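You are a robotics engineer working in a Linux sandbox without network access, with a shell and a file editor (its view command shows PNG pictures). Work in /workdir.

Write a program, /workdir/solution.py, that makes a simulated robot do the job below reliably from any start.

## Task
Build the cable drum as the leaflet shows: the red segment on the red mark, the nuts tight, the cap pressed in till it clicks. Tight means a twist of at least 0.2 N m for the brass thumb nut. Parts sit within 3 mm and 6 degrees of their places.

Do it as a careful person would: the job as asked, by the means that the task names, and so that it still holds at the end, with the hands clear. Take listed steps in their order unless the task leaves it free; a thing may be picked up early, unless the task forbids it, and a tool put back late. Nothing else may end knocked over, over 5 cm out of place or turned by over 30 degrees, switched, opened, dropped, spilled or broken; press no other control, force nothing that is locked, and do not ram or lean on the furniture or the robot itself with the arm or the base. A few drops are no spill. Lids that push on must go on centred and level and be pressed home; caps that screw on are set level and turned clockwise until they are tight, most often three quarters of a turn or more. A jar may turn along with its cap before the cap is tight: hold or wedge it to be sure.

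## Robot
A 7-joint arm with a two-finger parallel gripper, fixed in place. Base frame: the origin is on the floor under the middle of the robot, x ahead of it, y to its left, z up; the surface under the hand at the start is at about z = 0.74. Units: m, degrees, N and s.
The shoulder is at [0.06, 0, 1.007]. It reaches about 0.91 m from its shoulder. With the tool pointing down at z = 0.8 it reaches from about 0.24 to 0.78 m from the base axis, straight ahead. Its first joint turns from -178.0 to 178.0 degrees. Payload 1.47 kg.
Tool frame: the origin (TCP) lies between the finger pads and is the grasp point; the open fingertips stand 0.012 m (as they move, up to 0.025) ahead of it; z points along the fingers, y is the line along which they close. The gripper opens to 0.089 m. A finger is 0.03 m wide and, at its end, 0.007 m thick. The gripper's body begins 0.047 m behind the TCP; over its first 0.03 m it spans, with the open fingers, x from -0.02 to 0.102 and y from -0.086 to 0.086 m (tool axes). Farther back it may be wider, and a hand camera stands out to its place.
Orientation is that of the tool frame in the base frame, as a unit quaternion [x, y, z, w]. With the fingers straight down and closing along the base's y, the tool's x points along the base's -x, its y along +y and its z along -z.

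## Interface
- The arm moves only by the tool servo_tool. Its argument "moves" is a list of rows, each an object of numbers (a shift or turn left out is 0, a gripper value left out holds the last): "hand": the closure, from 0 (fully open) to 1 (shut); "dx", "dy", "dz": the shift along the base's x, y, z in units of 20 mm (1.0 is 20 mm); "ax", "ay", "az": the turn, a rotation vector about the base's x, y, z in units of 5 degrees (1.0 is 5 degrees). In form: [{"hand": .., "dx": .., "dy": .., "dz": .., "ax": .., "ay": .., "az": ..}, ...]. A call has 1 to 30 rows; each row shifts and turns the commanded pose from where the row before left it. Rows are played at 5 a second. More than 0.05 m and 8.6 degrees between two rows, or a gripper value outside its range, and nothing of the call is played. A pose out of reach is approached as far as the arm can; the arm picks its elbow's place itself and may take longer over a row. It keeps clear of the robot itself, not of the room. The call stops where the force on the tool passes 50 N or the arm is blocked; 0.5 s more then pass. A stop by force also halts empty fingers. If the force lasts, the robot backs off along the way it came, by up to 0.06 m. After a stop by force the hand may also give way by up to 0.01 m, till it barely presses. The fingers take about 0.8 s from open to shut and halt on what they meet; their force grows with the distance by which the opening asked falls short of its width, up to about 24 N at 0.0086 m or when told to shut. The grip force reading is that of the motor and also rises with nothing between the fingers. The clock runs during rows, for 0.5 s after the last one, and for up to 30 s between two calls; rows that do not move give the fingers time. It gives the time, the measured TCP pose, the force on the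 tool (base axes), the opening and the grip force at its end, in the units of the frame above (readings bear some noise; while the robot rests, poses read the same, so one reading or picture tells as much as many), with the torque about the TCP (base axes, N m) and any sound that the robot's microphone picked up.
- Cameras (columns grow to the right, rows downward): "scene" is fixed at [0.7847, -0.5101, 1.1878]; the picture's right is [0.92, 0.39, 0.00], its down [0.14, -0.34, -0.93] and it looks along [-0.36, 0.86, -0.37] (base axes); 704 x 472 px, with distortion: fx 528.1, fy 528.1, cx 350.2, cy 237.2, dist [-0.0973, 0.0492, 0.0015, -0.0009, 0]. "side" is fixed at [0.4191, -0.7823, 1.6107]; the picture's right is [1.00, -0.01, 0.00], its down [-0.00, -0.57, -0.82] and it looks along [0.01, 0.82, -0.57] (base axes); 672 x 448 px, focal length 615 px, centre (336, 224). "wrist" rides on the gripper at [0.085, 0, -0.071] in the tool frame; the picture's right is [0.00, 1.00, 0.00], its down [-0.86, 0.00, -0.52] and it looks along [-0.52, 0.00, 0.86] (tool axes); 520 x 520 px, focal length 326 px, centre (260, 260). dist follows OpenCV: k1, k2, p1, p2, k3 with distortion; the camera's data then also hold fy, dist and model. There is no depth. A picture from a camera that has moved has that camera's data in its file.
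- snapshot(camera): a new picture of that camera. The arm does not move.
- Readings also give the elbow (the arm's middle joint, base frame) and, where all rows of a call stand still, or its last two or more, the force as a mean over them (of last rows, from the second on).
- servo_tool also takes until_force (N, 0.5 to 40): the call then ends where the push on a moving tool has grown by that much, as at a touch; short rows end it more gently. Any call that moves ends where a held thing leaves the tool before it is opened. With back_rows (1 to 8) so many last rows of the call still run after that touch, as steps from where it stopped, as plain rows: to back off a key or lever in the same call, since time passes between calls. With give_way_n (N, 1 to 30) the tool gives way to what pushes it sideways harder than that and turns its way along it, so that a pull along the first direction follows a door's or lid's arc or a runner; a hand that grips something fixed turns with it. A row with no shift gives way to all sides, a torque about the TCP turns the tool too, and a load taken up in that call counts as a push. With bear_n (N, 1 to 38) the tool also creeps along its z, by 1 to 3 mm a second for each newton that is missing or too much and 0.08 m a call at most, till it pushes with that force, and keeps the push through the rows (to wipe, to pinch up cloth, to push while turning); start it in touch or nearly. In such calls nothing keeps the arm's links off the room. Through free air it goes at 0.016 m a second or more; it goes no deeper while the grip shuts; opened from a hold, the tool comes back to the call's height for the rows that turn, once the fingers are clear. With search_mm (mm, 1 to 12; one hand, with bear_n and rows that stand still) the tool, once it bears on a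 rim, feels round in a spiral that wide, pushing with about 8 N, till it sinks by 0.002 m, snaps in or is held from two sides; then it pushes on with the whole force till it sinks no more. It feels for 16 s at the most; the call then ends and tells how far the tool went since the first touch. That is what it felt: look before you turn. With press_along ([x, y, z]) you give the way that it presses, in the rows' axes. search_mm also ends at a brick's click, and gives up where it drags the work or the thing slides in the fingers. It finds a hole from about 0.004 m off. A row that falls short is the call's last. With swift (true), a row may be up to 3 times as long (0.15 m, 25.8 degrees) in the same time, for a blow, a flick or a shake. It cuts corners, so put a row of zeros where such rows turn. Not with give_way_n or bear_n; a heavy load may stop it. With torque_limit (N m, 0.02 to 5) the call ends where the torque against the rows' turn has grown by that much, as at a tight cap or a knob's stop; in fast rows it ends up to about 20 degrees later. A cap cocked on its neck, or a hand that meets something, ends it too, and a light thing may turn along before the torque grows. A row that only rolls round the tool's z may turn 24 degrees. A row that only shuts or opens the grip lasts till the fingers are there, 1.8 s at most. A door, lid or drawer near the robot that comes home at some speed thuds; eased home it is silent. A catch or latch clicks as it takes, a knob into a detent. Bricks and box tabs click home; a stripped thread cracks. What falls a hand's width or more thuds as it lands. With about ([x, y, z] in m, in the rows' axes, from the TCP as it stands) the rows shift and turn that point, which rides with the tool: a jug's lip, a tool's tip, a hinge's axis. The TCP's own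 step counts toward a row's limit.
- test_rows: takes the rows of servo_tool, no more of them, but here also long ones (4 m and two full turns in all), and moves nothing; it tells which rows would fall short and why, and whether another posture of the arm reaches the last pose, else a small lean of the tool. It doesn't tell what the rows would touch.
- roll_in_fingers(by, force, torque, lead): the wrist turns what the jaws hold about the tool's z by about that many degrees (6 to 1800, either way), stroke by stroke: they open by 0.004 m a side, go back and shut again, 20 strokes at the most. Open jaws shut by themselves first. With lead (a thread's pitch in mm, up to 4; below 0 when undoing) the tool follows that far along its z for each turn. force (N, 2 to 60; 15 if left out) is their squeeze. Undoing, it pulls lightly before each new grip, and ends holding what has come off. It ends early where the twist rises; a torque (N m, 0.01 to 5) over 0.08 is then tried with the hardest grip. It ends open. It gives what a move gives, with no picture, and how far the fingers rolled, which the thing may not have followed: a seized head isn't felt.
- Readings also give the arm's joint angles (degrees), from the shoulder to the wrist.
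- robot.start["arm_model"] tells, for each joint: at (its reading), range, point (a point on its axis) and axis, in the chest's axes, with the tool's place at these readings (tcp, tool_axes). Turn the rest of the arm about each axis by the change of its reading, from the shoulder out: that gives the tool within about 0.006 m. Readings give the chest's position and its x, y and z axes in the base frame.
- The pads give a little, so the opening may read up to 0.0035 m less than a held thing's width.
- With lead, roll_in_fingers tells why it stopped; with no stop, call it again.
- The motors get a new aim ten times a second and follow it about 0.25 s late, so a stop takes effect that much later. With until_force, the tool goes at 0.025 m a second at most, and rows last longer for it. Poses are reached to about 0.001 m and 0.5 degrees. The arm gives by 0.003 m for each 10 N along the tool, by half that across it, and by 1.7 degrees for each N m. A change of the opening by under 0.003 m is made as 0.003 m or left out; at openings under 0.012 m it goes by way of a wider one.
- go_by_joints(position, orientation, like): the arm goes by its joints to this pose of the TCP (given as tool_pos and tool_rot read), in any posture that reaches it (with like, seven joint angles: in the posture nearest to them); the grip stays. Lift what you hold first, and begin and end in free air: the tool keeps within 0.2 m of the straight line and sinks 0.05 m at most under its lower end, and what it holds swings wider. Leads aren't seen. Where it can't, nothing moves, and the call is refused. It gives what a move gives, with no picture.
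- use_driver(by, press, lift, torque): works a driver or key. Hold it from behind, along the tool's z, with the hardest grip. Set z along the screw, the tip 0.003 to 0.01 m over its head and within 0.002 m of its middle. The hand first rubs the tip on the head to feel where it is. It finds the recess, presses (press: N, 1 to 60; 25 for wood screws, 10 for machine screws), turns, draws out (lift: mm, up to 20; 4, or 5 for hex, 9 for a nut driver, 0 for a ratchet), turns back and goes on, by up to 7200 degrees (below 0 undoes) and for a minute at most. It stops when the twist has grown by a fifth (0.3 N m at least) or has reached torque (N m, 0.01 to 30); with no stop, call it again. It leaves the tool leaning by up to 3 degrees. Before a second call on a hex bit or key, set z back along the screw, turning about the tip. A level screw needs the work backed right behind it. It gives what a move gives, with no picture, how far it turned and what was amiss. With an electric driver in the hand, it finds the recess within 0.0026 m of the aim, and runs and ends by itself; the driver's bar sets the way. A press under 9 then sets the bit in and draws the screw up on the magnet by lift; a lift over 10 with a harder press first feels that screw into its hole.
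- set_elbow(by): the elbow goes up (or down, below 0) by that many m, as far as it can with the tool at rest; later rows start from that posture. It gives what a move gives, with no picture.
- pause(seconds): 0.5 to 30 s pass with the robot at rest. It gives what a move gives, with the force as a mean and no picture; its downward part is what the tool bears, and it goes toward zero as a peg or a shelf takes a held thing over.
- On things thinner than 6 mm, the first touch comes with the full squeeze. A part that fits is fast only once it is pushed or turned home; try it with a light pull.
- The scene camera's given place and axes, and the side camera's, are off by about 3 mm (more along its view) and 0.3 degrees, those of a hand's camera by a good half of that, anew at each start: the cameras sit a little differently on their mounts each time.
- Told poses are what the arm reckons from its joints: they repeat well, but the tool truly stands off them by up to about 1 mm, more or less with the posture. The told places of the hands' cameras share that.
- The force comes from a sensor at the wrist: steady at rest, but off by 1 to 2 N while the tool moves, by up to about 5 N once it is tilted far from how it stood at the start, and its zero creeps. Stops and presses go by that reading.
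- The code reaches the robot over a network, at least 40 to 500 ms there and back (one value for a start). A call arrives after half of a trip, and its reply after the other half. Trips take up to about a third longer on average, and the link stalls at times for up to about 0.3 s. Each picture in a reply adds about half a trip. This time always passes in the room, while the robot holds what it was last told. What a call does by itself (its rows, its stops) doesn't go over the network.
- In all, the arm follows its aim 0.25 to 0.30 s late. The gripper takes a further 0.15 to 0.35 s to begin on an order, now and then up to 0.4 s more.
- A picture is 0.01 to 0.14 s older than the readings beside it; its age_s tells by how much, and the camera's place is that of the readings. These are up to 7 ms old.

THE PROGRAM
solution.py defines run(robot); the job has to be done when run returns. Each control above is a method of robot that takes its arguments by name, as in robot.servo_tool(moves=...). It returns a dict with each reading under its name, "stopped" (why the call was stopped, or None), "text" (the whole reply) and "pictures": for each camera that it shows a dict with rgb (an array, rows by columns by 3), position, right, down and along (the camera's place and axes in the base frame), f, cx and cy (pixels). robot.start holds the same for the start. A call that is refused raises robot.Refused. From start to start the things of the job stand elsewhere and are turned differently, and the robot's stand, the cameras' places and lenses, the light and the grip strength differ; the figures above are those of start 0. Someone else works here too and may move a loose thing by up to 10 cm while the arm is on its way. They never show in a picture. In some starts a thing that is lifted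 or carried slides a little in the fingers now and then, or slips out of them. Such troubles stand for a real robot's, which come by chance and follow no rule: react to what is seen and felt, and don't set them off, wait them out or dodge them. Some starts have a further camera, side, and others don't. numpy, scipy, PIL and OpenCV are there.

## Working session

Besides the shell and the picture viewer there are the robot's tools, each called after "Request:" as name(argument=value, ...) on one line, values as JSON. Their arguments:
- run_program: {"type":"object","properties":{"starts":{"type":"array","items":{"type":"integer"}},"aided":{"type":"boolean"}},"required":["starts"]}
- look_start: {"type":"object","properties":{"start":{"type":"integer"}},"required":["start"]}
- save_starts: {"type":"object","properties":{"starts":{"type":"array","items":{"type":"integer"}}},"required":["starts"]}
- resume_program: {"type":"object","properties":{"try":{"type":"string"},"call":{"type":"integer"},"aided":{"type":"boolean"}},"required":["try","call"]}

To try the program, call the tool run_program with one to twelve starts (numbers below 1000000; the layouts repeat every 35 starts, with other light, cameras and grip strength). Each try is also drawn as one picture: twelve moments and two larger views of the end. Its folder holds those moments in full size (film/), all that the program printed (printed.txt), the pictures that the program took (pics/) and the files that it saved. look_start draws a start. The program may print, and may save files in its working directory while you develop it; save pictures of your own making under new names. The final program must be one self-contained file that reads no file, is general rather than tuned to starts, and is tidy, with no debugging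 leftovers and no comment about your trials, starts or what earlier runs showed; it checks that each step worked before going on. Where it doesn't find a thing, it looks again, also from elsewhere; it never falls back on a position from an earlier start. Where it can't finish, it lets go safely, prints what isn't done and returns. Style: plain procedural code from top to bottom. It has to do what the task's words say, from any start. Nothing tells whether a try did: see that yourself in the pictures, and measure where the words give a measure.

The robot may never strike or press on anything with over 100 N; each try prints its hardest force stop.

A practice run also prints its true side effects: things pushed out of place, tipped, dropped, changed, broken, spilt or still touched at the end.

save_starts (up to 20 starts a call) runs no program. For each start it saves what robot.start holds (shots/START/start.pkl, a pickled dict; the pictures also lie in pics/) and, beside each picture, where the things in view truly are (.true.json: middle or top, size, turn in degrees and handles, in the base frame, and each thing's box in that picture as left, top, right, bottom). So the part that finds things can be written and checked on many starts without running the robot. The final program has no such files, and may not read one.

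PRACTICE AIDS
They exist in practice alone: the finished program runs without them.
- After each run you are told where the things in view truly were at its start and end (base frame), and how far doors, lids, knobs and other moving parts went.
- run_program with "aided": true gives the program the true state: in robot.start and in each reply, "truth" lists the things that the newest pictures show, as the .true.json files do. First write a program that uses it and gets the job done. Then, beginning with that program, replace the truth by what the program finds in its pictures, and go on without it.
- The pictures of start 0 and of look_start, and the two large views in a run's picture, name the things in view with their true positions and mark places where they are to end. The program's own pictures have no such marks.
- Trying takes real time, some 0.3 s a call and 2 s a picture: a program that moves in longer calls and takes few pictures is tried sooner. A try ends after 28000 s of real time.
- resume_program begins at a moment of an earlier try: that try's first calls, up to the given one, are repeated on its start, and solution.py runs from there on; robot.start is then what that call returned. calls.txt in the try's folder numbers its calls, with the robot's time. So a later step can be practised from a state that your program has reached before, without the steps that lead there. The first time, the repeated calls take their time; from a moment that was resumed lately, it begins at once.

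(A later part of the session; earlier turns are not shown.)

View /workdir/view/a.png

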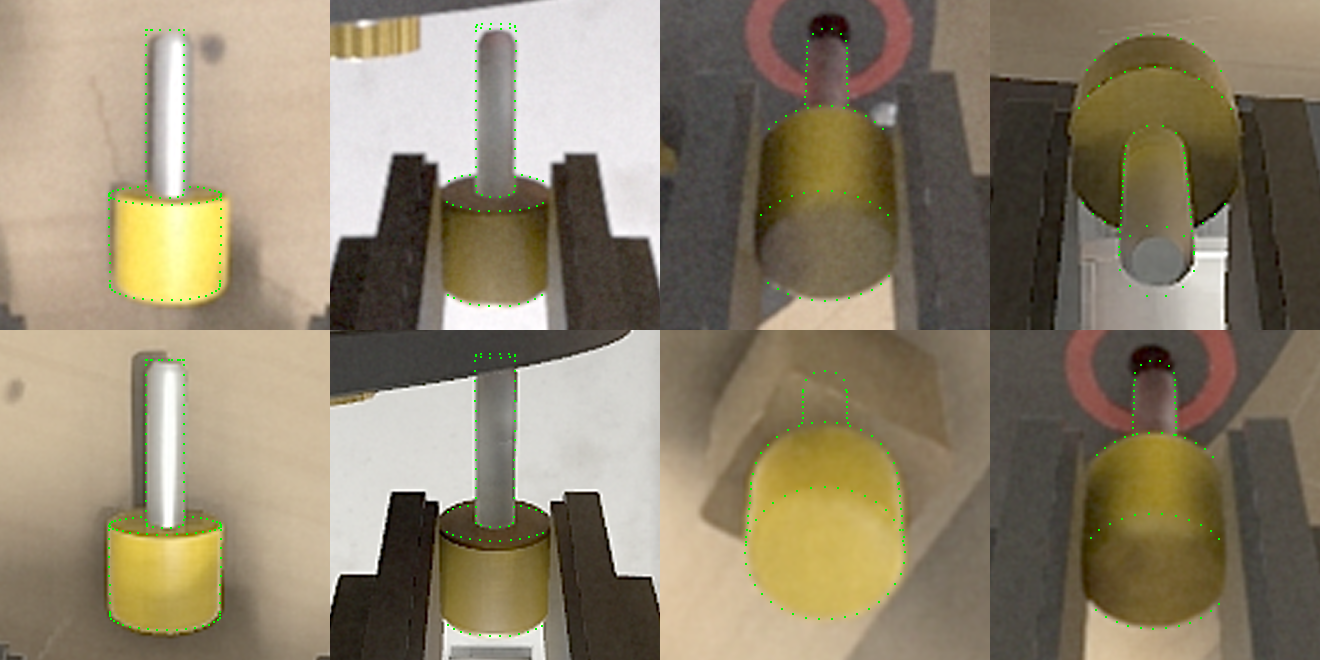

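```bash
cd /workdir && wc -l src/*.py && ls dev
```

```text
   15 src/00_head.py
   32 src/01_debug.py
  191 src/10_geometry.py
  129 src/20_kit.py
  240 src/30_arm.py
  207 src/40_seeing.py
   72 src/45_kit_search.py
  277 src/50_finding.py
  209 src/60_grasps.py
  167 src/70_handling.py
  210 src/80_job.py
 1749 total
D.pkl
D2.pkl
D3.pkl
b_cap.py
b_nut.py
build.sh
core0.py
data.py
dims.py
dims2.py
dims3.py
fing.py
lib.py
m.py
mont.py
r.py
resume.py
sub.py
t_aim.py
t_find.py
t_grip.py
t_ik.py
t_layouts.py
t_regrasp.py
t_seats.py
tab.py
tri.py
tri2.py
truth.py
v.py
x_base.py
x_collect.py
x_fine.py
x_resume.py
```

```bash
cd /workdir && cat src/00_head.py src/01_debug.py src/10_geometry.py src/20_kit.py src/30_arm.py
```

```text
"""Builds the cable drum of the leaflet: rim segments, sleeves, top cheek, nuts, anchor pin and cap."""
import functools
import itertools
import re

import cv2
import numpy as np
from numpy.linalg import norm
from scipy import ndimage
from scipy.spatial.transform import Rotation

X, Y, Z = np.eye(3)
MM = 0.001


import pickle, time  #D
np.set_printoptions(precision=2, suppress=True, linewidth=200)  #D
LOG = {"file": None, "views": 0, "t": 0}  #D
def log(*words):  #D
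    if LOG["file"]: print(f"{LOG['t']:.0f}", *words, file=LOG["file"], flush=True)  #D
def mm(step): return "[" + " ".join(f"{x * 1e3:.1f}" for x in step[:3]) + (" | " + " ".join(f"{x:.1f}" for x in np.degrees(step[3:])) if len(step) > 3 else "") + "]"  #D
def where(job, frame):  #D
    f = inverse(job["kit"]) @ frame  #D
    return f"{mm(f[:3, 3])} tilt {angle_between(f[:3, 2], Z):.0f} yaw {np.degrees(np.arctan2(f[1, 0], f[0, 0])):.0f}"  #D
def log_call(job, name, arguments, r):  #D
    LOG["t"] = r["t"]; LOG["calls"] = LOG.get("calls", 0) + 1  #D
    extra = {k: v for k, v in r.items() if k not in ("t", "tool_pos", "tool_rot", "wrist_force", "torque", "opening", "grasp_force", "joint angles", "elbow", "text", "pictures", "truth", "chest position", "chest axes", "mean force", "joints allow a turn about the tool's z of") and v is not None and not k.startswith("stopped in")}  #D
    options = {k: v for k, v in arguments.items() if k not in ("moves", "orientation", "position", "like", "until_force")}  #D
    if extra.get("stopped"): extra["stopped"] = extra["stopped"].replace("stopped in ", "").split("; the commanded")[0].replace("the force on the tool changed by as much as was asked", "touch")  #D
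    if extra or options or name != "servo_tool": log("      call", LOG["calls"], name.replace("servo_tool", ""), options or "", "F", r["wrist_force"], extra)  #D
def keep_view(job, reply, view):  #D
    LOG["truth"] = reply.get("truth")  #D
    LOG["views"] += 1; LOG["calls"] = LOG.get("calls", 0) + 1; view["n"] = LOG["views"]  #D
    picture = dict(reply["pictures"]["wrist"]); picture["rgb"] = cv2.imencode(".png", picture["rgb"])[1]  #D
    state = {k: v for k, v in job.items() if k not in ("robot", "reading")}; state["reading"] = {k: v for k, v in job["reading"].items() if k not in ("pictures", "truth")}  #D
    with open("views.pkl", "ab") as f: pickle.dump((picture, state, reply.get("truth")), f)  #D
def true_thing(kind, frame):  #D
    things = LOG.get("truth"); things = things["things"] if isinstance(things, dict) else things  #D
    points = MODELS[kind]["edges"][:, :3]; middle = apply(frame, (points.min(0) + points.max(0)) / 2)  #D
    return middle, min([t for t in things or [] if t["name"] == NAMES[kind]], key=lambda t: norm(middle - t["centre"]), default=None)  #D
def off(kind, frame, axes=np.eye(3)):  #D
    middle, t = true_thing(kind, frame)  #D
    if t is None: return ""  #D
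    miss, tilt = (t["centre"] - middle - Z * 0.0003) @ axes, angle_between(frame[:3, 2], Z)  #D
    fold = (lambda a: min(a, 180 - a)) if kind in ("red", "white", "sleeve") else (lambda a: a)  #D
    return f"TRUTH {mm(miss)} tilt {t['tilt']} vs {tilt:.0f}" if norm(miss) > 0.0025 or abs(fold(tilt) - fold(t["tilt"])) > 3 else ""  #D
def show_hold(hold): return f"w{hold['width'] * 1e3:.0f} t{hold['tilt']} c{hold['cost']:.1f} g{hold['gaps'][0] * 1e3:.0f}" + (f" tip{np.degrees(turn_vector(hold['tip'][:3, :3])).round()}" if hold['tip'][:3, :3].trace() < 2.999 else "")  #D
# ---------------------------------------------------------------- poses and solids

def turn(vector):
    """Rotation matrix of a rotation vector in radians."""
    return cv2.Rodrigues(np.asarray(vector, float))[0]


def turn_vector(rotation):
    return Rotation.from_matrix(rotation).as_rotvec()


def about(axis, degrees):
    return turn(np.asarray(axis, float) * np.radians(degrees))


def pose(position=(0, 0, 0), rotation=None):
    result = np.eye(4)
    result[:3, 3] = position
    if rotation is not None:
        result[:3, :3] = rotation
    return result


def inverse(frame):
    return pose(-frame[:3, :3].T @ frame[:3, 3], frame[:3, :3].T)


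def apply(frame, points):
    return np.asarray(points) @ frame[:3, :3].T + frame[:3, 3]


def shifted(frame, shift):
    return pose(frame[:3, 3] + shift, frame[:3, :3])


def nudged(frame, step):
    """The frame shifted by step[:3] and turned about its own origin by step[3:], both in the parent's axes."""
    return pose(frame[:3, 3] + step[:3], turn(step[3:6]) @ frame[:3, :3])


def difference(goal, frame):
    """The step that nudges frame onto goal."""
    return np.r_[goal[:3, 3] - frame[:3, 3], turn_vector(goal[:3, :3] @ frame[:3, :3].T)]


def unit(vector):
    return np.asarray(vector, float) / max(norm(vector), 1e-12)


def angle_between(first, second):
    return np.degrees(np.arccos(np.clip(unit(first) @ unit(second), -1, 1)))


def swing(source, target):
    """The shortest rotation that takes one direction to another."""
    axis = np.cross(source, target)
    if norm(axis) < 1e-9:
        axis = np.cross(source, X if abs(source[0]) < 0.9 else Y)
    return about(unit(axis), angle_between(source, target))


def leanings(rings):
    """Rotations that lean the z axis by each (tilt, count) toward that many bearings."""
    return [about(Z, 360 * k / count) @ about(X, tilt) for tilt, count in rings for k in range(count)]


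def bearing_of(frame):
    """The compass direction of a frame's x axis, in degrees."""
    return np.degrees(np.arctan2(frame[1, 0], frame[0, 0]))


def polar(radius, degrees, z=0.0):
    return np.array([radius * np.cos(np.radians(degrees)), radius * np.sin(np.radians(degrees)), z])


def disc(radius, low, high, at=(0, 0)):
    return "disc", (radius,), (high - low) / 2, pose((at[0], at[1], (low + high) / 2))


def box(xs, ys, zs, frame=np.eye(4)):
    low, high = np.sort([xs, ys, zs]).T
    half = (high - low) / 2
    return "box", tuple(half[:2]), half[2], frame @ pose((low + high) / 2)


def arc(inner, outer, half_angle, half_height, at):
    """A ring sector that is symmetric about its y axis."""
    return "arc", (outer, inner, np.radians(half_angle)), half_height, pose(at)


def placed(solids, frame):
    return [(shape, size, height, frame @ own) for shape, size, height, own in solids]


def flat_distance(shape, size, x, y):
    """Signed distance to the cross-section of a solid."""
    if shape == "box":
        dx, dy = abs(x) - size[0], abs(y) - size[1]
        return np.hypot(np.maximum(dx, 0), np.maximum(dy, 0)) + np.minimum(np.maximum(dx, dy), 0)
    radius = np.hypot(x, y)
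    if shape == "disc":
        return radius - size[0]
    beyond_end = abs(x) * np.cos(size[2]) - y * np.sin(size[2])
    return np.maximum(np.maximum(radius - size[0], size[1] - radius), beyond_end)


def distance(solid, points):
    """Signed distance from points to a solid."""
    shape, size, height, frame = solid
    local = (points - frame[:3, 3]) @ frame[:3, :3]
    flat, tall = flat_distance(shape, size, local[..., 0], local[..., 1]), abs(local[..., 2]) - height
    return np.hypot(np.maximum(flat, 0), np.maximum(tall, 0)) + np.minimum(np.maximum(flat, tall), 0)


def hidden(points, eye, solids, grow):
    """Which of the points the solids, grown by a margin, hide from the eye."""
    result = np.zeros(len(points), bool)
    if not len(points):
        return result
    centre = points.mean(0)
    spread, sight = norm(points - centre, axis=1).max(), eye - centre
    for shape, size, height, frame in solids:
        offset = frame[:3, 3] - centre
        aside = offset - sight * min(max(offset @ sight / (sight @ sight), 0), 1)
        if (aside @ aside) ** 0.5 > spread + sum(size[:2]) + height + grow:
            continue
        start = (points - frame[:3, 3]) @ frame[:3, :3]
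        ray = (eye - frame[:3, 3]) @ frame[:3, :3] - start + 1e-12
        enter, leave = np.zeros(len(points)), np.ones(len(points))
        for axis, half in enumerate((*size, height)) if shape == "box" else [(2, height)]:
            first, second = (-half - grow - start[:, axis]) / ray[:, axis], (half + grow - start[:, axis]) / ray[:, axis]
            enter, leave = np.maximum(enter, np.minimum(first, second)), np.minimum(leave, np.maximum(first, second))
        if shape != "box":
            square = ray[:, 0] ** 2 + ray[:, 1] ** 2
            middle = -(start[:, 0] * ray[:, 0] + start[:, 1] * ray[:, 1]) / square
            reach = middle ** 2 - (start[:, 0] ** 2 + start[:, 1] ** 2 - (size[0] + grow) ** 2) / square
            reach = np.sqrt(np.maximum(reach, 0))
            enter, leave = np.maximum(enter, middle - reach), np.minimum(leave, middle + reach)
        hit = leave > enter
        if shape == "arc" and hit.any():
            along = enter[hit, None] + (leave - enter)[hit, None] * np.linspace(0, 1, 14) ** 2
            x, y = start[hit, :1] + along * ray[hit, :1], start[hit, 1:2] + along * ray[hit, 1:2]
            hit[hit] = (flat_distance(shape, size, x, y) < grow).any(1)
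        result |= hit
    return result


# ---------------------------------------------------------------- edges of models

def rim(radius, z, at=(0, 0), span=(0, 360), step=0.002):
    """Samples of a circular edge: one row of point and tangent each."""
    count = max(12, int(radius * np.radians(span[1] - span[0]) / step))
    angles = np.radians(span[0] + (span[1] - span[0]) * (np.arange(count) + 0.5) / count)
    cos, sin, one = np.cos(angles), np.sin(angles), np.ones(count)
    return np.c_[at[0] + radius * cos, at[1] + radius * sin, z * one, -sin, cos, 0 * one]


def line(*corners, step=0.002):
    """Samples of the straight edges that join the corners."""
    rows = []
    for start, end in zip(np.array(corners[:-1], float), np.array(corners[1:], float)):
        count = max(2, int(norm(end - start) / step))
        points = start + (end - start) * ((np.arange(count) + 0.5) / count)[:, None]
        rows.append(np.c_[points, np.tile(unit(end - start), (count, 1))])
    return np.vstack(rows)


def wall(radius, low, high, at=(0, 0), step=0.002):
    """Samples of a cylinder's axis with its radius; the two outlines follow from the eye's place."""
    heights = line((*at[:2], low), (*at[:2], high), step=step)[:, :3]
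    return np.c_[heights, np.full(len(heights), radius)]


def model(solids, edges, walls=(), pieces=()):
    """A shape: its solids, its sharp edges, its round walls, and corner points of its coloured convex pieces."""
    return {"solids": solids, "edges": np.vstack(edges), "walls": np.vstack([np.zeros((0, 4)), *walls]), "pieces": pieces}


def outline(shape, frame, eye):
    """Points and tangents, in the model's own axes, of the edges that face the eye."""
    eye = apply(inverse(frame), eye)
    centres, radii = shape["walls"][:, :3], shape["walls"][:, 3:]
    toward = (eye - centres) * [1, 1, 0]
    away = norm(toward, axis=1, keepdims=True) + 1e-9
    cos = np.minimum(radii / away, 1)
    across = np.cross(toward, Z) / away * np.sqrt(1 - cos ** 2) * radii
    centres = centres + toward / away * cos * radii
    sides = np.vstack([centres + across, centres - across])[np.tile(cos[:, 0] < 0.6, 2)]
    edges = np.vstack([shape["edges"], np.c_[sides, np.tile(Z, (len(sides), 1))]])
    edges = edges[~hidden(edges[:, :3], eye, shape["solids"], -0.0001)]
    return edges[:, :3], edges[:, 3:]


# ---------------------------------------------------------------- the kit
# The kit frame lies on the drum's axis at the top of the parts board; its -y points at the red mark.

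TABLE_TOP = -0.013
HUB_TOP, PIN_TOP, STUD_TOP, TUBE_TOP = 0.035, 0.049, 0.081, 0.0895
RIM_RADIUS, STUD_RADIUS = 0.083, 0.054
RIM_TOP = HUB_TOP + 0.024
CHEEK_TOP = RIM_TOP + 0.005
RED_SLOT, WHITE_SLOTS, STUD_ANGLES = 270, (90, 30, 150, 330, 210), (120, 0, 240)
STUDS = [polar(STUD_RADIUS, angle) for angle in STUD_ANGLES]
PINS = [polar(RIM_RADIUS, slot + side) for slot in (RED_SLOT, *WHITE_SLOTS) for side in (-18, 18)]
ANCHOR = polar(RIM_RADIUS, RED_SLOT)

HUB = model(
    [disc(0.1, 0, HUB_TOP), disc(0.0159, HUB_TOP, TUBE_TOP)]
    + [disc(0.003, HUB_TOP, PIN_TOP, at) for at in PINS] + [disc(0.004, HUB_TOP, STUD_TOP, at) for at in STUDS],
    [rim(0.0998, HUB_TOP, step=0.004), rim(0.0159, TUBE_TOP), rim(0.01355, TUBE_TOP),
     line((0, -0.0706, HUB_TOP), (0.0112, -0.045, HUB_TOP), (-0.0112, -0.045, HUB_TOP), (0, -0.0706, HUB_TOP)),
     line(*[(x, y, HUB_TOP) for x, y in ((-0.0122, -0.099), (-0.0122, -0.0948), (0.0122, -0.0948), (0.0122, -0.099))])]
    + [rim(0.0021, PIN_TOP, at) for at in PINS] + [rim(0.0031, STUD_TOP, at) for at in STUDS],
    [wall(0.0159, HUB_TOP, TUBE_TOP - 0.002, step=0.003)]
    + [wall(0.003, HUB_TOP + 0.002, PIN_TOP - 0.003, at) for at in PINS]
    + [wall(0.004, HUB_TOP + 0.002, STUD_TOP - 0.003, at) for at in STUDS])

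BOARD = box((-0.38, 0.38), (-0.165, 0.105), (TABLE_TOP - 0.02, 0))
TABLE = box((-0.585, 0.585), (-0.2, 0.3), (TABLE_TOP - 0.04, TABLE_TOP))
PEGS = [disc(0.003, 0, 0.008, (x, -0.138)) for x in (-0.1, -0.048, 0.004, 0.065, 0.125, 0.185)]
PIN_BLOCK = box((0.322, 0.348), (-0.151, -0.125), (0, 0.028))
LABEL = box((-0.167, -0.089), (0.078, 0.1), (-0.002, 0))
LEAFLET_PLACE, LEAFLET_SLOPE = pose((0, 0.115, TABLE_TOP)), pose(rotation=about(X, -27))
LEAFLET = model([box((-0.218, 0.218), (0, 0.03), (0, 0.305), LEAFLET_SLOPE), box((-0.224, 0.224), (0, 0.2), (0, 0.004))],
                [line(*apply(LEAFLET_SLOPE, [(-0.21, 0, 0), (-0.21, 0, 0.297), (0.21, 0, 0.297), (0.21, 0, 0), (-0.21, 0, 0)]), step=0.01)])
WALLS = [box((-1, 1), (0.3, 0.5), (-1, 2)), box((-0.8, -0.6), (-1, 1), (-1, 2))]
CHEEK_REST = pose((0.255, 0, 0.013))
CHEEK_STAND = [disc(0.04, 0, 0.008, CHEEK_REST[:2, 3]), disc(0.0125, 0.008, 0.012, CHEEK_REST[:2, 3])]
FURNITURE = [BOARD, TABLE, PIN_BLOCK, *CHEEK_STAND, *PEGS, *WALLS]
ROBOT_FOOT = [box((-0.2, 0.2), (-0.2, 0.2), (0, 0.745)), disc(0.085, 0.7, 1.06, (0.06, 0))]


def segment_model(holes):
    """A rim segment about the middle of its bolt circle, bulging toward +y."""
    centre = np.array([0, -RIM_RADIUS, 0])
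    radii, half_angle, faces = (0.072, 0.094), 29.4, (-0.012, 0.012)
    ends = (90 - half_angle, 90 + half_angle)
    edges = [rim(radius, z, centre, ends, 0.003) for radius in radii for z in faces]
    for end in ends:
        corners = [centre + polar(radii[r], end, faces[z]) for r, z in ((0, 0), (0, 1), (1, 1), (1, 0), (0, 0))]
        edges.append(line(*corners, step=0.003))
    edges += [rim(0.0033, z, centre + polar(RIM_RADIUS, 90 + hole), step=0.001) for hole in holes for z in faces]
    cuts = np.array([[centre + polar(radius, angle, z) for radius in radii for z in faces] for angle in np.linspace(*ends, 6)])
    return model([arc(*radii, half_angle, 0.012, centre)], edges, pieces=np.concatenate([cuts[:-1], cuts[1:]], 1))


def round_model(*profile, bore=0.0):
    """A turned part from its profile of (radius, height) in mm, bottom first, with a bore through it."""
    profile = np.array(profile) * MM
    edges = [rim(*point, step=0.0015) for point in profile] + [rim(bore * MM, z, step=0.0006) for z in profile[[0, -1], 1] if bore]
< truncated lines 298-315 >
...l(0.0228, 0, 0.015)]),
}
SEGMENTS, ROUND = ("red", "white"), ("sleeve", "nut", "pin", "cap")
NAMES = {"red": "red rim segment", "white": "white rim segment", "sleeve": "spacer sleeve", "cheek": "top drum cheek",
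         "nut": "brass thumb nut", "pin": "anchor pin", "cap": "shaft cap"}
COUNTS = {"red": 1, "white": 5, "sleeve": 3, "cheek": 1, "nut": 3, "pin": 1, "cap": 1}
HUES = {"red": 20, "white": 122, "sleeve": 122, "nut": -88, "pin": -108, "cap": -30, "cheek": 122}


# ---------------------------------------------------------------- the hand

OPEN = 0.0887


def fingertip(opening):
    """How far the fingertips stand ahead of the TCP."""
    return np.sqrt(0.055 ** 2 - (opening / 2 - 0.009) ** 2) - 0.0299


def finger_solids(opening):
    """Pad plate, rib, knuckle and link of both fingers in the tool frame."""
    tip = fingertip(opening)
    pieces = ((0.015, 0, 0.007, 0, 0.039), (0.006, 0.004, 0.014, 0.0095, 0.04),
              (0.014, 0.003, 0.019, 0.038, 0.07), (0.01, 0.015, 0.034, 0.048, 0.072), (0.01, 0.03, 0.05, 0.06, 0.085))
    return [box((-x, x), (side * (opening / 2 + inner), side * (opening / 2 + outer)), (tip - back, tip - front))
            for x, inner, outer, front, back in pieces for side in (-1, 1)]


HAND_BODY = [box((-0.024, 0.026), (-0.052, 0.052), (-0.08, -0.047)), box((-0.04, 0.04), (-0.052, 0.052), (-0.15, -0.08)),
             box((-0.066, -0.04), (-0.025, 0.025), (-0.135, -0.078)), box((0.07, 0.106), (-0.016, 0.016), (-0.1, -0.058))]


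def skin(solid, step):
    """Points spread over the surface of a solid."""
    shape, size, height, frame = solid
    if shape == "box":
        axes = [np.linspace(-half, half, int(2 * half / step) + 2) for half in (*size, height)]
        grid = np.stack(np.meshgrid(*axes), -1).reshape(-1, 3)
        return apply(frame, grid[np.isclose(abs(grid), (*size, height)).any(1)])
    radii, span = (size[:2], 90 + np.degrees(size[2]) * np.array([-1, 1])) if shape == "arc" else (size, (0, 360))
    levels = np.linspace(-height, height, int(2 * height / step) + 2)
    return apply(frame, np.vstack([rim(radius, z, span=span, step=step)[:, :3] for radius in radii for z in levels]))


def spheres_on(solids, step, room):
    """Points over solids, each with the room it wants around it."""
    return np.vstack([np.zeros((0, 4))] + [np.c_[points, np.full(len(points), room)] for points in (skin(solid, step) for solid in solids)])


@functools.lru_cache(64)
def hand_spheres(opening):
    fingers = finger_solids(opening)
    return np.vstack([spheres_on(fingers[:4], 0.005, 0.0008), spheres_on(fingers[4:], 0.009, 0.002), spheres_on(HAND_BODY, 0.018, 0.005)])


# ---------------------------------------------------------------- the arm

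def arm_sizes(start):
    """The shoulder's place and the (forward, up) extent of upper arm, forearm and wrist with all joints at zero."""
    told, undo, points = start["arm_model"], np.eye(4), []
    for point, axis, reading in zip(told["point"], told["axis"], told["at"]):
        points.append(apply(undo, point))
        undo = undo @ pose(point, about(unit(axis), -reading)) @ pose(-np.array(point))
    links = np.diff([points[0], points[3], points[5], apply(undo, told["tcp"])], axis=0)[:, ::2]
    return {"shoulder": points[0] + start["chest position"], "links": links}


def solve_arm(job, tools):
    """Elbow-up joint angles for tool poses, the reach left to spare, and spheres around wrist and forearm."""
    upper, fore, hand = job["arm"]["links"]
    long_upper, long_fore = norm(upper), norm(fore)
    position, tool_x, tool_y, tool_z = (np.asarray(tools)[:, None, :3, k] for k in (3, 0, 1, 2))

    def chain(roll):
        offset = tool_x * np.cos(roll)[..., None] - tool_y * np.sin(roll)[..., None]
        wrist = position - hand[1] * tool_z + hand[0] * offset
        x, y, z = np.moveaxis(wrist - job["arm"]["shoulder"], -1, 0)
        span = np.sqrt(x * x + y * y + z * z)
        bend = np.arccos(np.clip((span ** 2 - long_upper ** 2 - long_fore ** 2) / (2 * long_upper * long_fore), -1, 1))
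        rise = np.arctan2(np.hypot(x, y), z) - np.arctan2(long_fore * np.sin(bend), long_upper + long_fore * np.cos(bend))
        first, pitch = np.arctan2(y, x), rise + bend - np.arctan2(*fore)
        second = rise - np.arctan2(*upper)
        forearm = np.stack([np.sin(pitch) * np.cos(first), np.sin(pitch) * np.sin(first), np.cos(pitch)], -1)
        side = np.stack([-np.sin(first), np.cos(first), 0 * first], -1)
        hinge = np.cross(offset, tool_z)
        fifth = np.arctan2((np.cross(side, hinge) * forearm).sum(-1), (side * hinge).sum(-1))
        sixth = np.arctan2((np.cross(hinge, forearm) * tool_z).sum(-1), (forearm * tool_z).sum(-1))
        joints = np.stack([first, second, 0 * first, pitch - second, fifth, sixth, roll + 0 * first], -1)
        return (hinge * forearm).sum(-1), joints, long_upper + long_fore - span, wrist, forearm

    rolls = np.radians(np.arange(-180, 181, 10.0))
    skew, joints = chain(rolls[None])[:2]
    crossing = skew[:, :-1] * skew[:, 1:] <= 0
    best = np.where(crossing, abs(joints[:, :-1, 4]), 9).argmin(1)
    before, after = skew[np.arange(len(best)), best], skew[np.arange(len(best)), best + 1]
    roll = rolls[best] + np.radians(10) * np.clip(before / (before - after + 1e-12), 0, 1)
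    _, joints, spare, wrist, forearm = chain(roll[:, None])
    centres = [position - back * tool_z for back in (0.16, 0.2, 0.25)] + [wrist - back * forearm for back in (0, 0.08, 0.16, 0.24)]
    return np.degrees(joints[:, 0]), spare[:, 0], np.concatenate(centres, 1)


def strain(joints, spare):
    """A cost of arm postures that is infinite where the arm cannot work."""
    fourth, fifth, sixth, seventh = joints[:, 3], abs(joints[:, 4]), joints[:, 5], abs(joints[:, 6])
    possible = (spare > 0.005) & (fourth < 168) & (fifth < 120) & (sixth > -60) & (sixth < 128) & (seventh < 155)
    cost = (np.maximum(0.03 - spare, 0) * 60 + np.maximum(seventh - 100, 0) / 40 + np.maximum(fifth - 60, 0) / 60
            + np.maximum(fourth - 150, 0) / 20 + np.maximum(20 - sixth, 0) / 60)
    return np.where(possible, cost, np.inf)


def obstacles(job, without=None):
    """Every known solid in the base frame but one part."""
    solids = ROBOT_FOOT + placed(FURNITURE + HUB["solids"], job["kit"]) + placed(LEAFLET["solids"], job["leaflet"])
    for part in job["parts"]:
        if part is not without and part is not job["held"]:
            solids += placed(MODELS[part["kind"]]["solids"], part["pose"])
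    return solids


def clearance(tools, spheres, arm, solids):
    """For each tool pose, how much more room than it wants the hand and the arm have, up to 1 cm."""
    tools = np.asarray(tools)
    points = np.concatenate([spheres[:, :3] @ tools[:, :3, :3].transpose(0, 2, 1) + tools[:, None, :3, 3], arm], 1)
    radii = np.tile(np.r_[spheres[:, 3], np.full(arm.shape[1], 0.055)], len(tools))
    owner = np.repeat(np.arange(len(tools)), points.shape[1])
    points = points.reshape(-1, 3)
    low, high = (points - radii[:, None] - 0.01).T.copy(), (points + radii[:, None] + 0.01).T.copy()
    result = np.full(len(tools), 0.01)
    for solid in solids:
        shape, size, height, frame = solid
        extent = abs(frame[:3, :3]) @ [size[0], size[1] if shape == "box" else size[0], height]
        near = np.flatnonzero(low[2] < frame[2, 3] + extent[2])
        for axis in (0, 1):
            near = near[(low[axis, near] < frame[axis, 3] + extent[axis]) & (high[axis, near] > frame[axis, 3] - extent[axis])]
        np.minimum.at(result, owner[near], distance(solid, points[near]) - radii[near])
    return result


def rate_poses(job, tools, spheres, solids):
    """The cost of putting the hand at each of the poses; infinite where it is out of reach or has no room."""
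    tools = np.asarray(tools)
    joints, spare, arm = solve_arm(job, tools)
    cost = strain(joints, spare)
    usable = np.flatnonzero(np.isfinite(cost))
    for first in range(0, len(usable), 100):
        batch = usable[first:first + 100]
        room = clearance(tools[batch], spheres, arm[batch], solids)
        cost[batch] += np.where(room < 0, np.inf, np.maximum(0.003 - room, 0) * 300)
    return cost


# ---------------------------------------------------------------- moving

def command(job, name, **arguments):
    """Calls a control of the robot and keeps its readings."""
    reply = getattr(job["robot"], name)(**arguments)
    job["reading"] = reply
    job["clicked"] |= any(sound in str(reply.get("heard")) for sound in ("click", "snap"))
    log_call(job, name, arguments, reply)  #D
    return reply


def tool_pose(job):
    return pose(job["reading"]["tool_pos"], Rotation.from_quat(job["reading"]["tool_rot"]).as_matrix())


def tool_rotation(heading, tilt):
    """Fingers down with the camera toward the heading; a positive tilt raises the camera."""
    return about(Z, heading) @ about(Y, -tilt) @ about(X, 180)


def roll_between(start, goal):
    """The turn about the tool's z, in degrees, that is left once the tool points the goal's way."""
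    left = (swing(start[:3, 2], goal[:3, 2]) @ start[:3, :3]).T @ goal[:3, :3]
    return np.degrees(np.arctan2(left[1, 0], left[0, 0]))


def sweep(start, goal, step, angle_step=6.0, roll=None):
    """Poses along the straight way from start to goal, with a given roll about the tool's z if it matters."""
    roll = roll_between(start, goal) if roll is None else roll
    tilt, shift = turn_vector(swing(start[:3, 2], goal[:3, 2])), goal[:3, 3] - start[:3, 3]
    count = int(max(norm(shift) / step, np.hypot(roll, np.degrees(norm(tilt))) / angle_step)) + 1
    return [pose(start[:3, 3] + share * shift, turn(share * tilt) @ start[:3, :3] @ about(Z, share * roll))
            for share in np.arange(1, count + 1) / count]


def rows_along(start, poses):
    steps = [difference(after, before) for before, after in zip([start, *poses], poses)]
    return [dict(zip(("dx", "dy", "dz", "ax", "ay", "az"), map(float, np.r_[step[:3] / 0.02, np.degrees(step[3:]) / 5])))
            for step in steps]


def follow(job, poses, rest=1, **options):
    """Plays a list of poses; tells whether the arm got through them unstopped."""
    for first in range(0, len(poses), 26):
        rows = rows_along(tool_pose(job), poses[first:first + 26])
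        if command(job, "servo_tool", moves=rows + [{}] * rest, **options)["stopped"]:
            return False
    return True


def glide(job, goal, step=0.02, rest=1, **options):
    return follow(job, sweep(tool_pose(job), goal, step), rest, **options)


def set_hand(job, opening):
    command(job, "servo_tool", moves=[{"hand": float(np.clip(1 - opening / OPEN, 0, 1))}])


def moving_spheres(job):
    """The hand as it stands with what it carries."""
    load = placed(MODELS[job["held"]["kind"]]["solids"], job["grip"]) if job["held"] else []
    return np.vstack([hand_spheres(round(job["reading"]["opening"], 3)), spheres_on(load, 0.006, 0.001)])


def raised(job, tool, height):
    """The pose lifted to at least a height over the board, and drawn in where the arm would be stretched."""
    tool = shifted(tool, Z * max(job["kit"][2, 3] + height - tool[2, 3], 0))
    inward = unit((job["arm"]["shoulder"] - tool[:3, 3]) * [1, 1, 0])
    return shifted(tool, inward * 1.1 * max(0.012 - solve_arm(job, [tool])[1][0], 0)) if height > 0 else tool


def over_board(job, tool):
    """The pose drawn back from the table's front edge, so that what the hand carries is over the board."""
    if not job["held"]:
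        return tool
    return shifted(tool, job["kit"][:3, 1] * max(-0.135 - (inverse(job["kit"]) @ tool @ job["grip"])[1, 3], 0))


def find_route(job, goal):
    """The lowest free way to the goal: up, across, with the wrist turning within its range, and down."""
    start, solids = tool_pose(job), obstacles(job)
    spheres = moving_spheres(job)
    joints, _, arm = solve_arm(job, [start, goal])
    wanted_room = min(0.008, clearance([start, goal], spheres, arm, solids).min() - 0.001)
    wrist_turn = joints[1, 6] - job["reading"]["joint angles"][6]
    front = apply(job["kit"], (0, -0.1, 0))
    short = norm((goal - start)[:2, 3]) < 0.03
    for detour, height in itertools.product((False, True), (0, 0.08, 0.1, 0.125, 0.15, 0.18, 0.22, 0.27, 0.33)[not short:]):
        first, last = (raised(job, over_board(job, end) if height and not detour else end, height) for end in (start, goal))
        roll = roll_between(first, last)
        roll += 360 * round((wrist_turn - roll) / 360)
        across = sweep(first, last, 0.025, 7.0, roll)
        if detour:
            bulge = (front - across[len(across) // 2][:3, 3]) * [1, 1, 0]
            across = sweep(first, last, 0.025 / (1 + 3 * norm(bulge) / (norm(last[:3, 3] - first[:3, 3]) + 0.02)), 7.0, roll)
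            across = [shifted(step, bulge * np.sin(np.pi * (k + 1) / len(across))) for k, step in enumerate(across)]
        way = sweep(start, first, 0.02) + across + sweep(last, goal, 0.02)
        joints, spare, arm = solve_arm(job, way)
        if spare.min() < 0.002 or joints[:, 3].max() > 172 or joints[:, 5].max() > 135:
            continue
        room = clearance(way, spheres, arm, solids)
        ends = np.minimum(*(norm(np.array(way)[:, :3, 3] - end[:3, 3], axis=1) for end in (start, goal)))
        if (room >= np.minimum(wanted_room + ends * 0.1, 0.008)).all():
            return way
    return None


def change_posture(job, goal):
    """Goes by joints, well above the bench, to the elbow-up posture over the goal."""
    above = raised(job, goal, 0.3)
    glide(job, raised(job, tool_pose(job), 0.3))
    like = [float(angle) for angle in solve_arm(job, [above])[0][0]]
    try:
        command(job, "go_by_joints", position=above[:3, 3].tolist(), like=like,
                orientation=Rotation.from_matrix(above[:3, :3]).as_quat().tolist())
    except job["robot"].Refused:
        pass


def posture_has_drifted(job):
    now, wanted = np.array(job["reading"]["joint angles"]), solve_arm(job, [tool_pose(job)])[0][0]
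    return abs(now[2]) > 70 or abs(now[4] - wanted[4]) > 50 or abs(now[6] - wanted[6]) > 50


def has_dropped(job):
    return job["held"] is not None and job["reading"]["opening"] < 0.003


def travel(job, goal):
    """Takes the hand to a pose in free air; tells whether it arrived."""
    for attempt in range(3):
        if attempt or (not job["held"] and posture_has_drifted(job)):
            change_posture(job, goal)
        way = find_route(job, goal)
        if way and follow(job, way):
            error = difference(goal, tool_pose(job))
            if norm(error[:3]) < 0.004 and norm(error[3:]) < 0.03:
                return True
        log("   travel failed", way is not None, mm(difference(goal, tool_pose(job))), job["reading"]["joint angles"], solve_arm(job, [goal])[0][0].round())  #D
        if has_dropped(job):
            break
    return False
```

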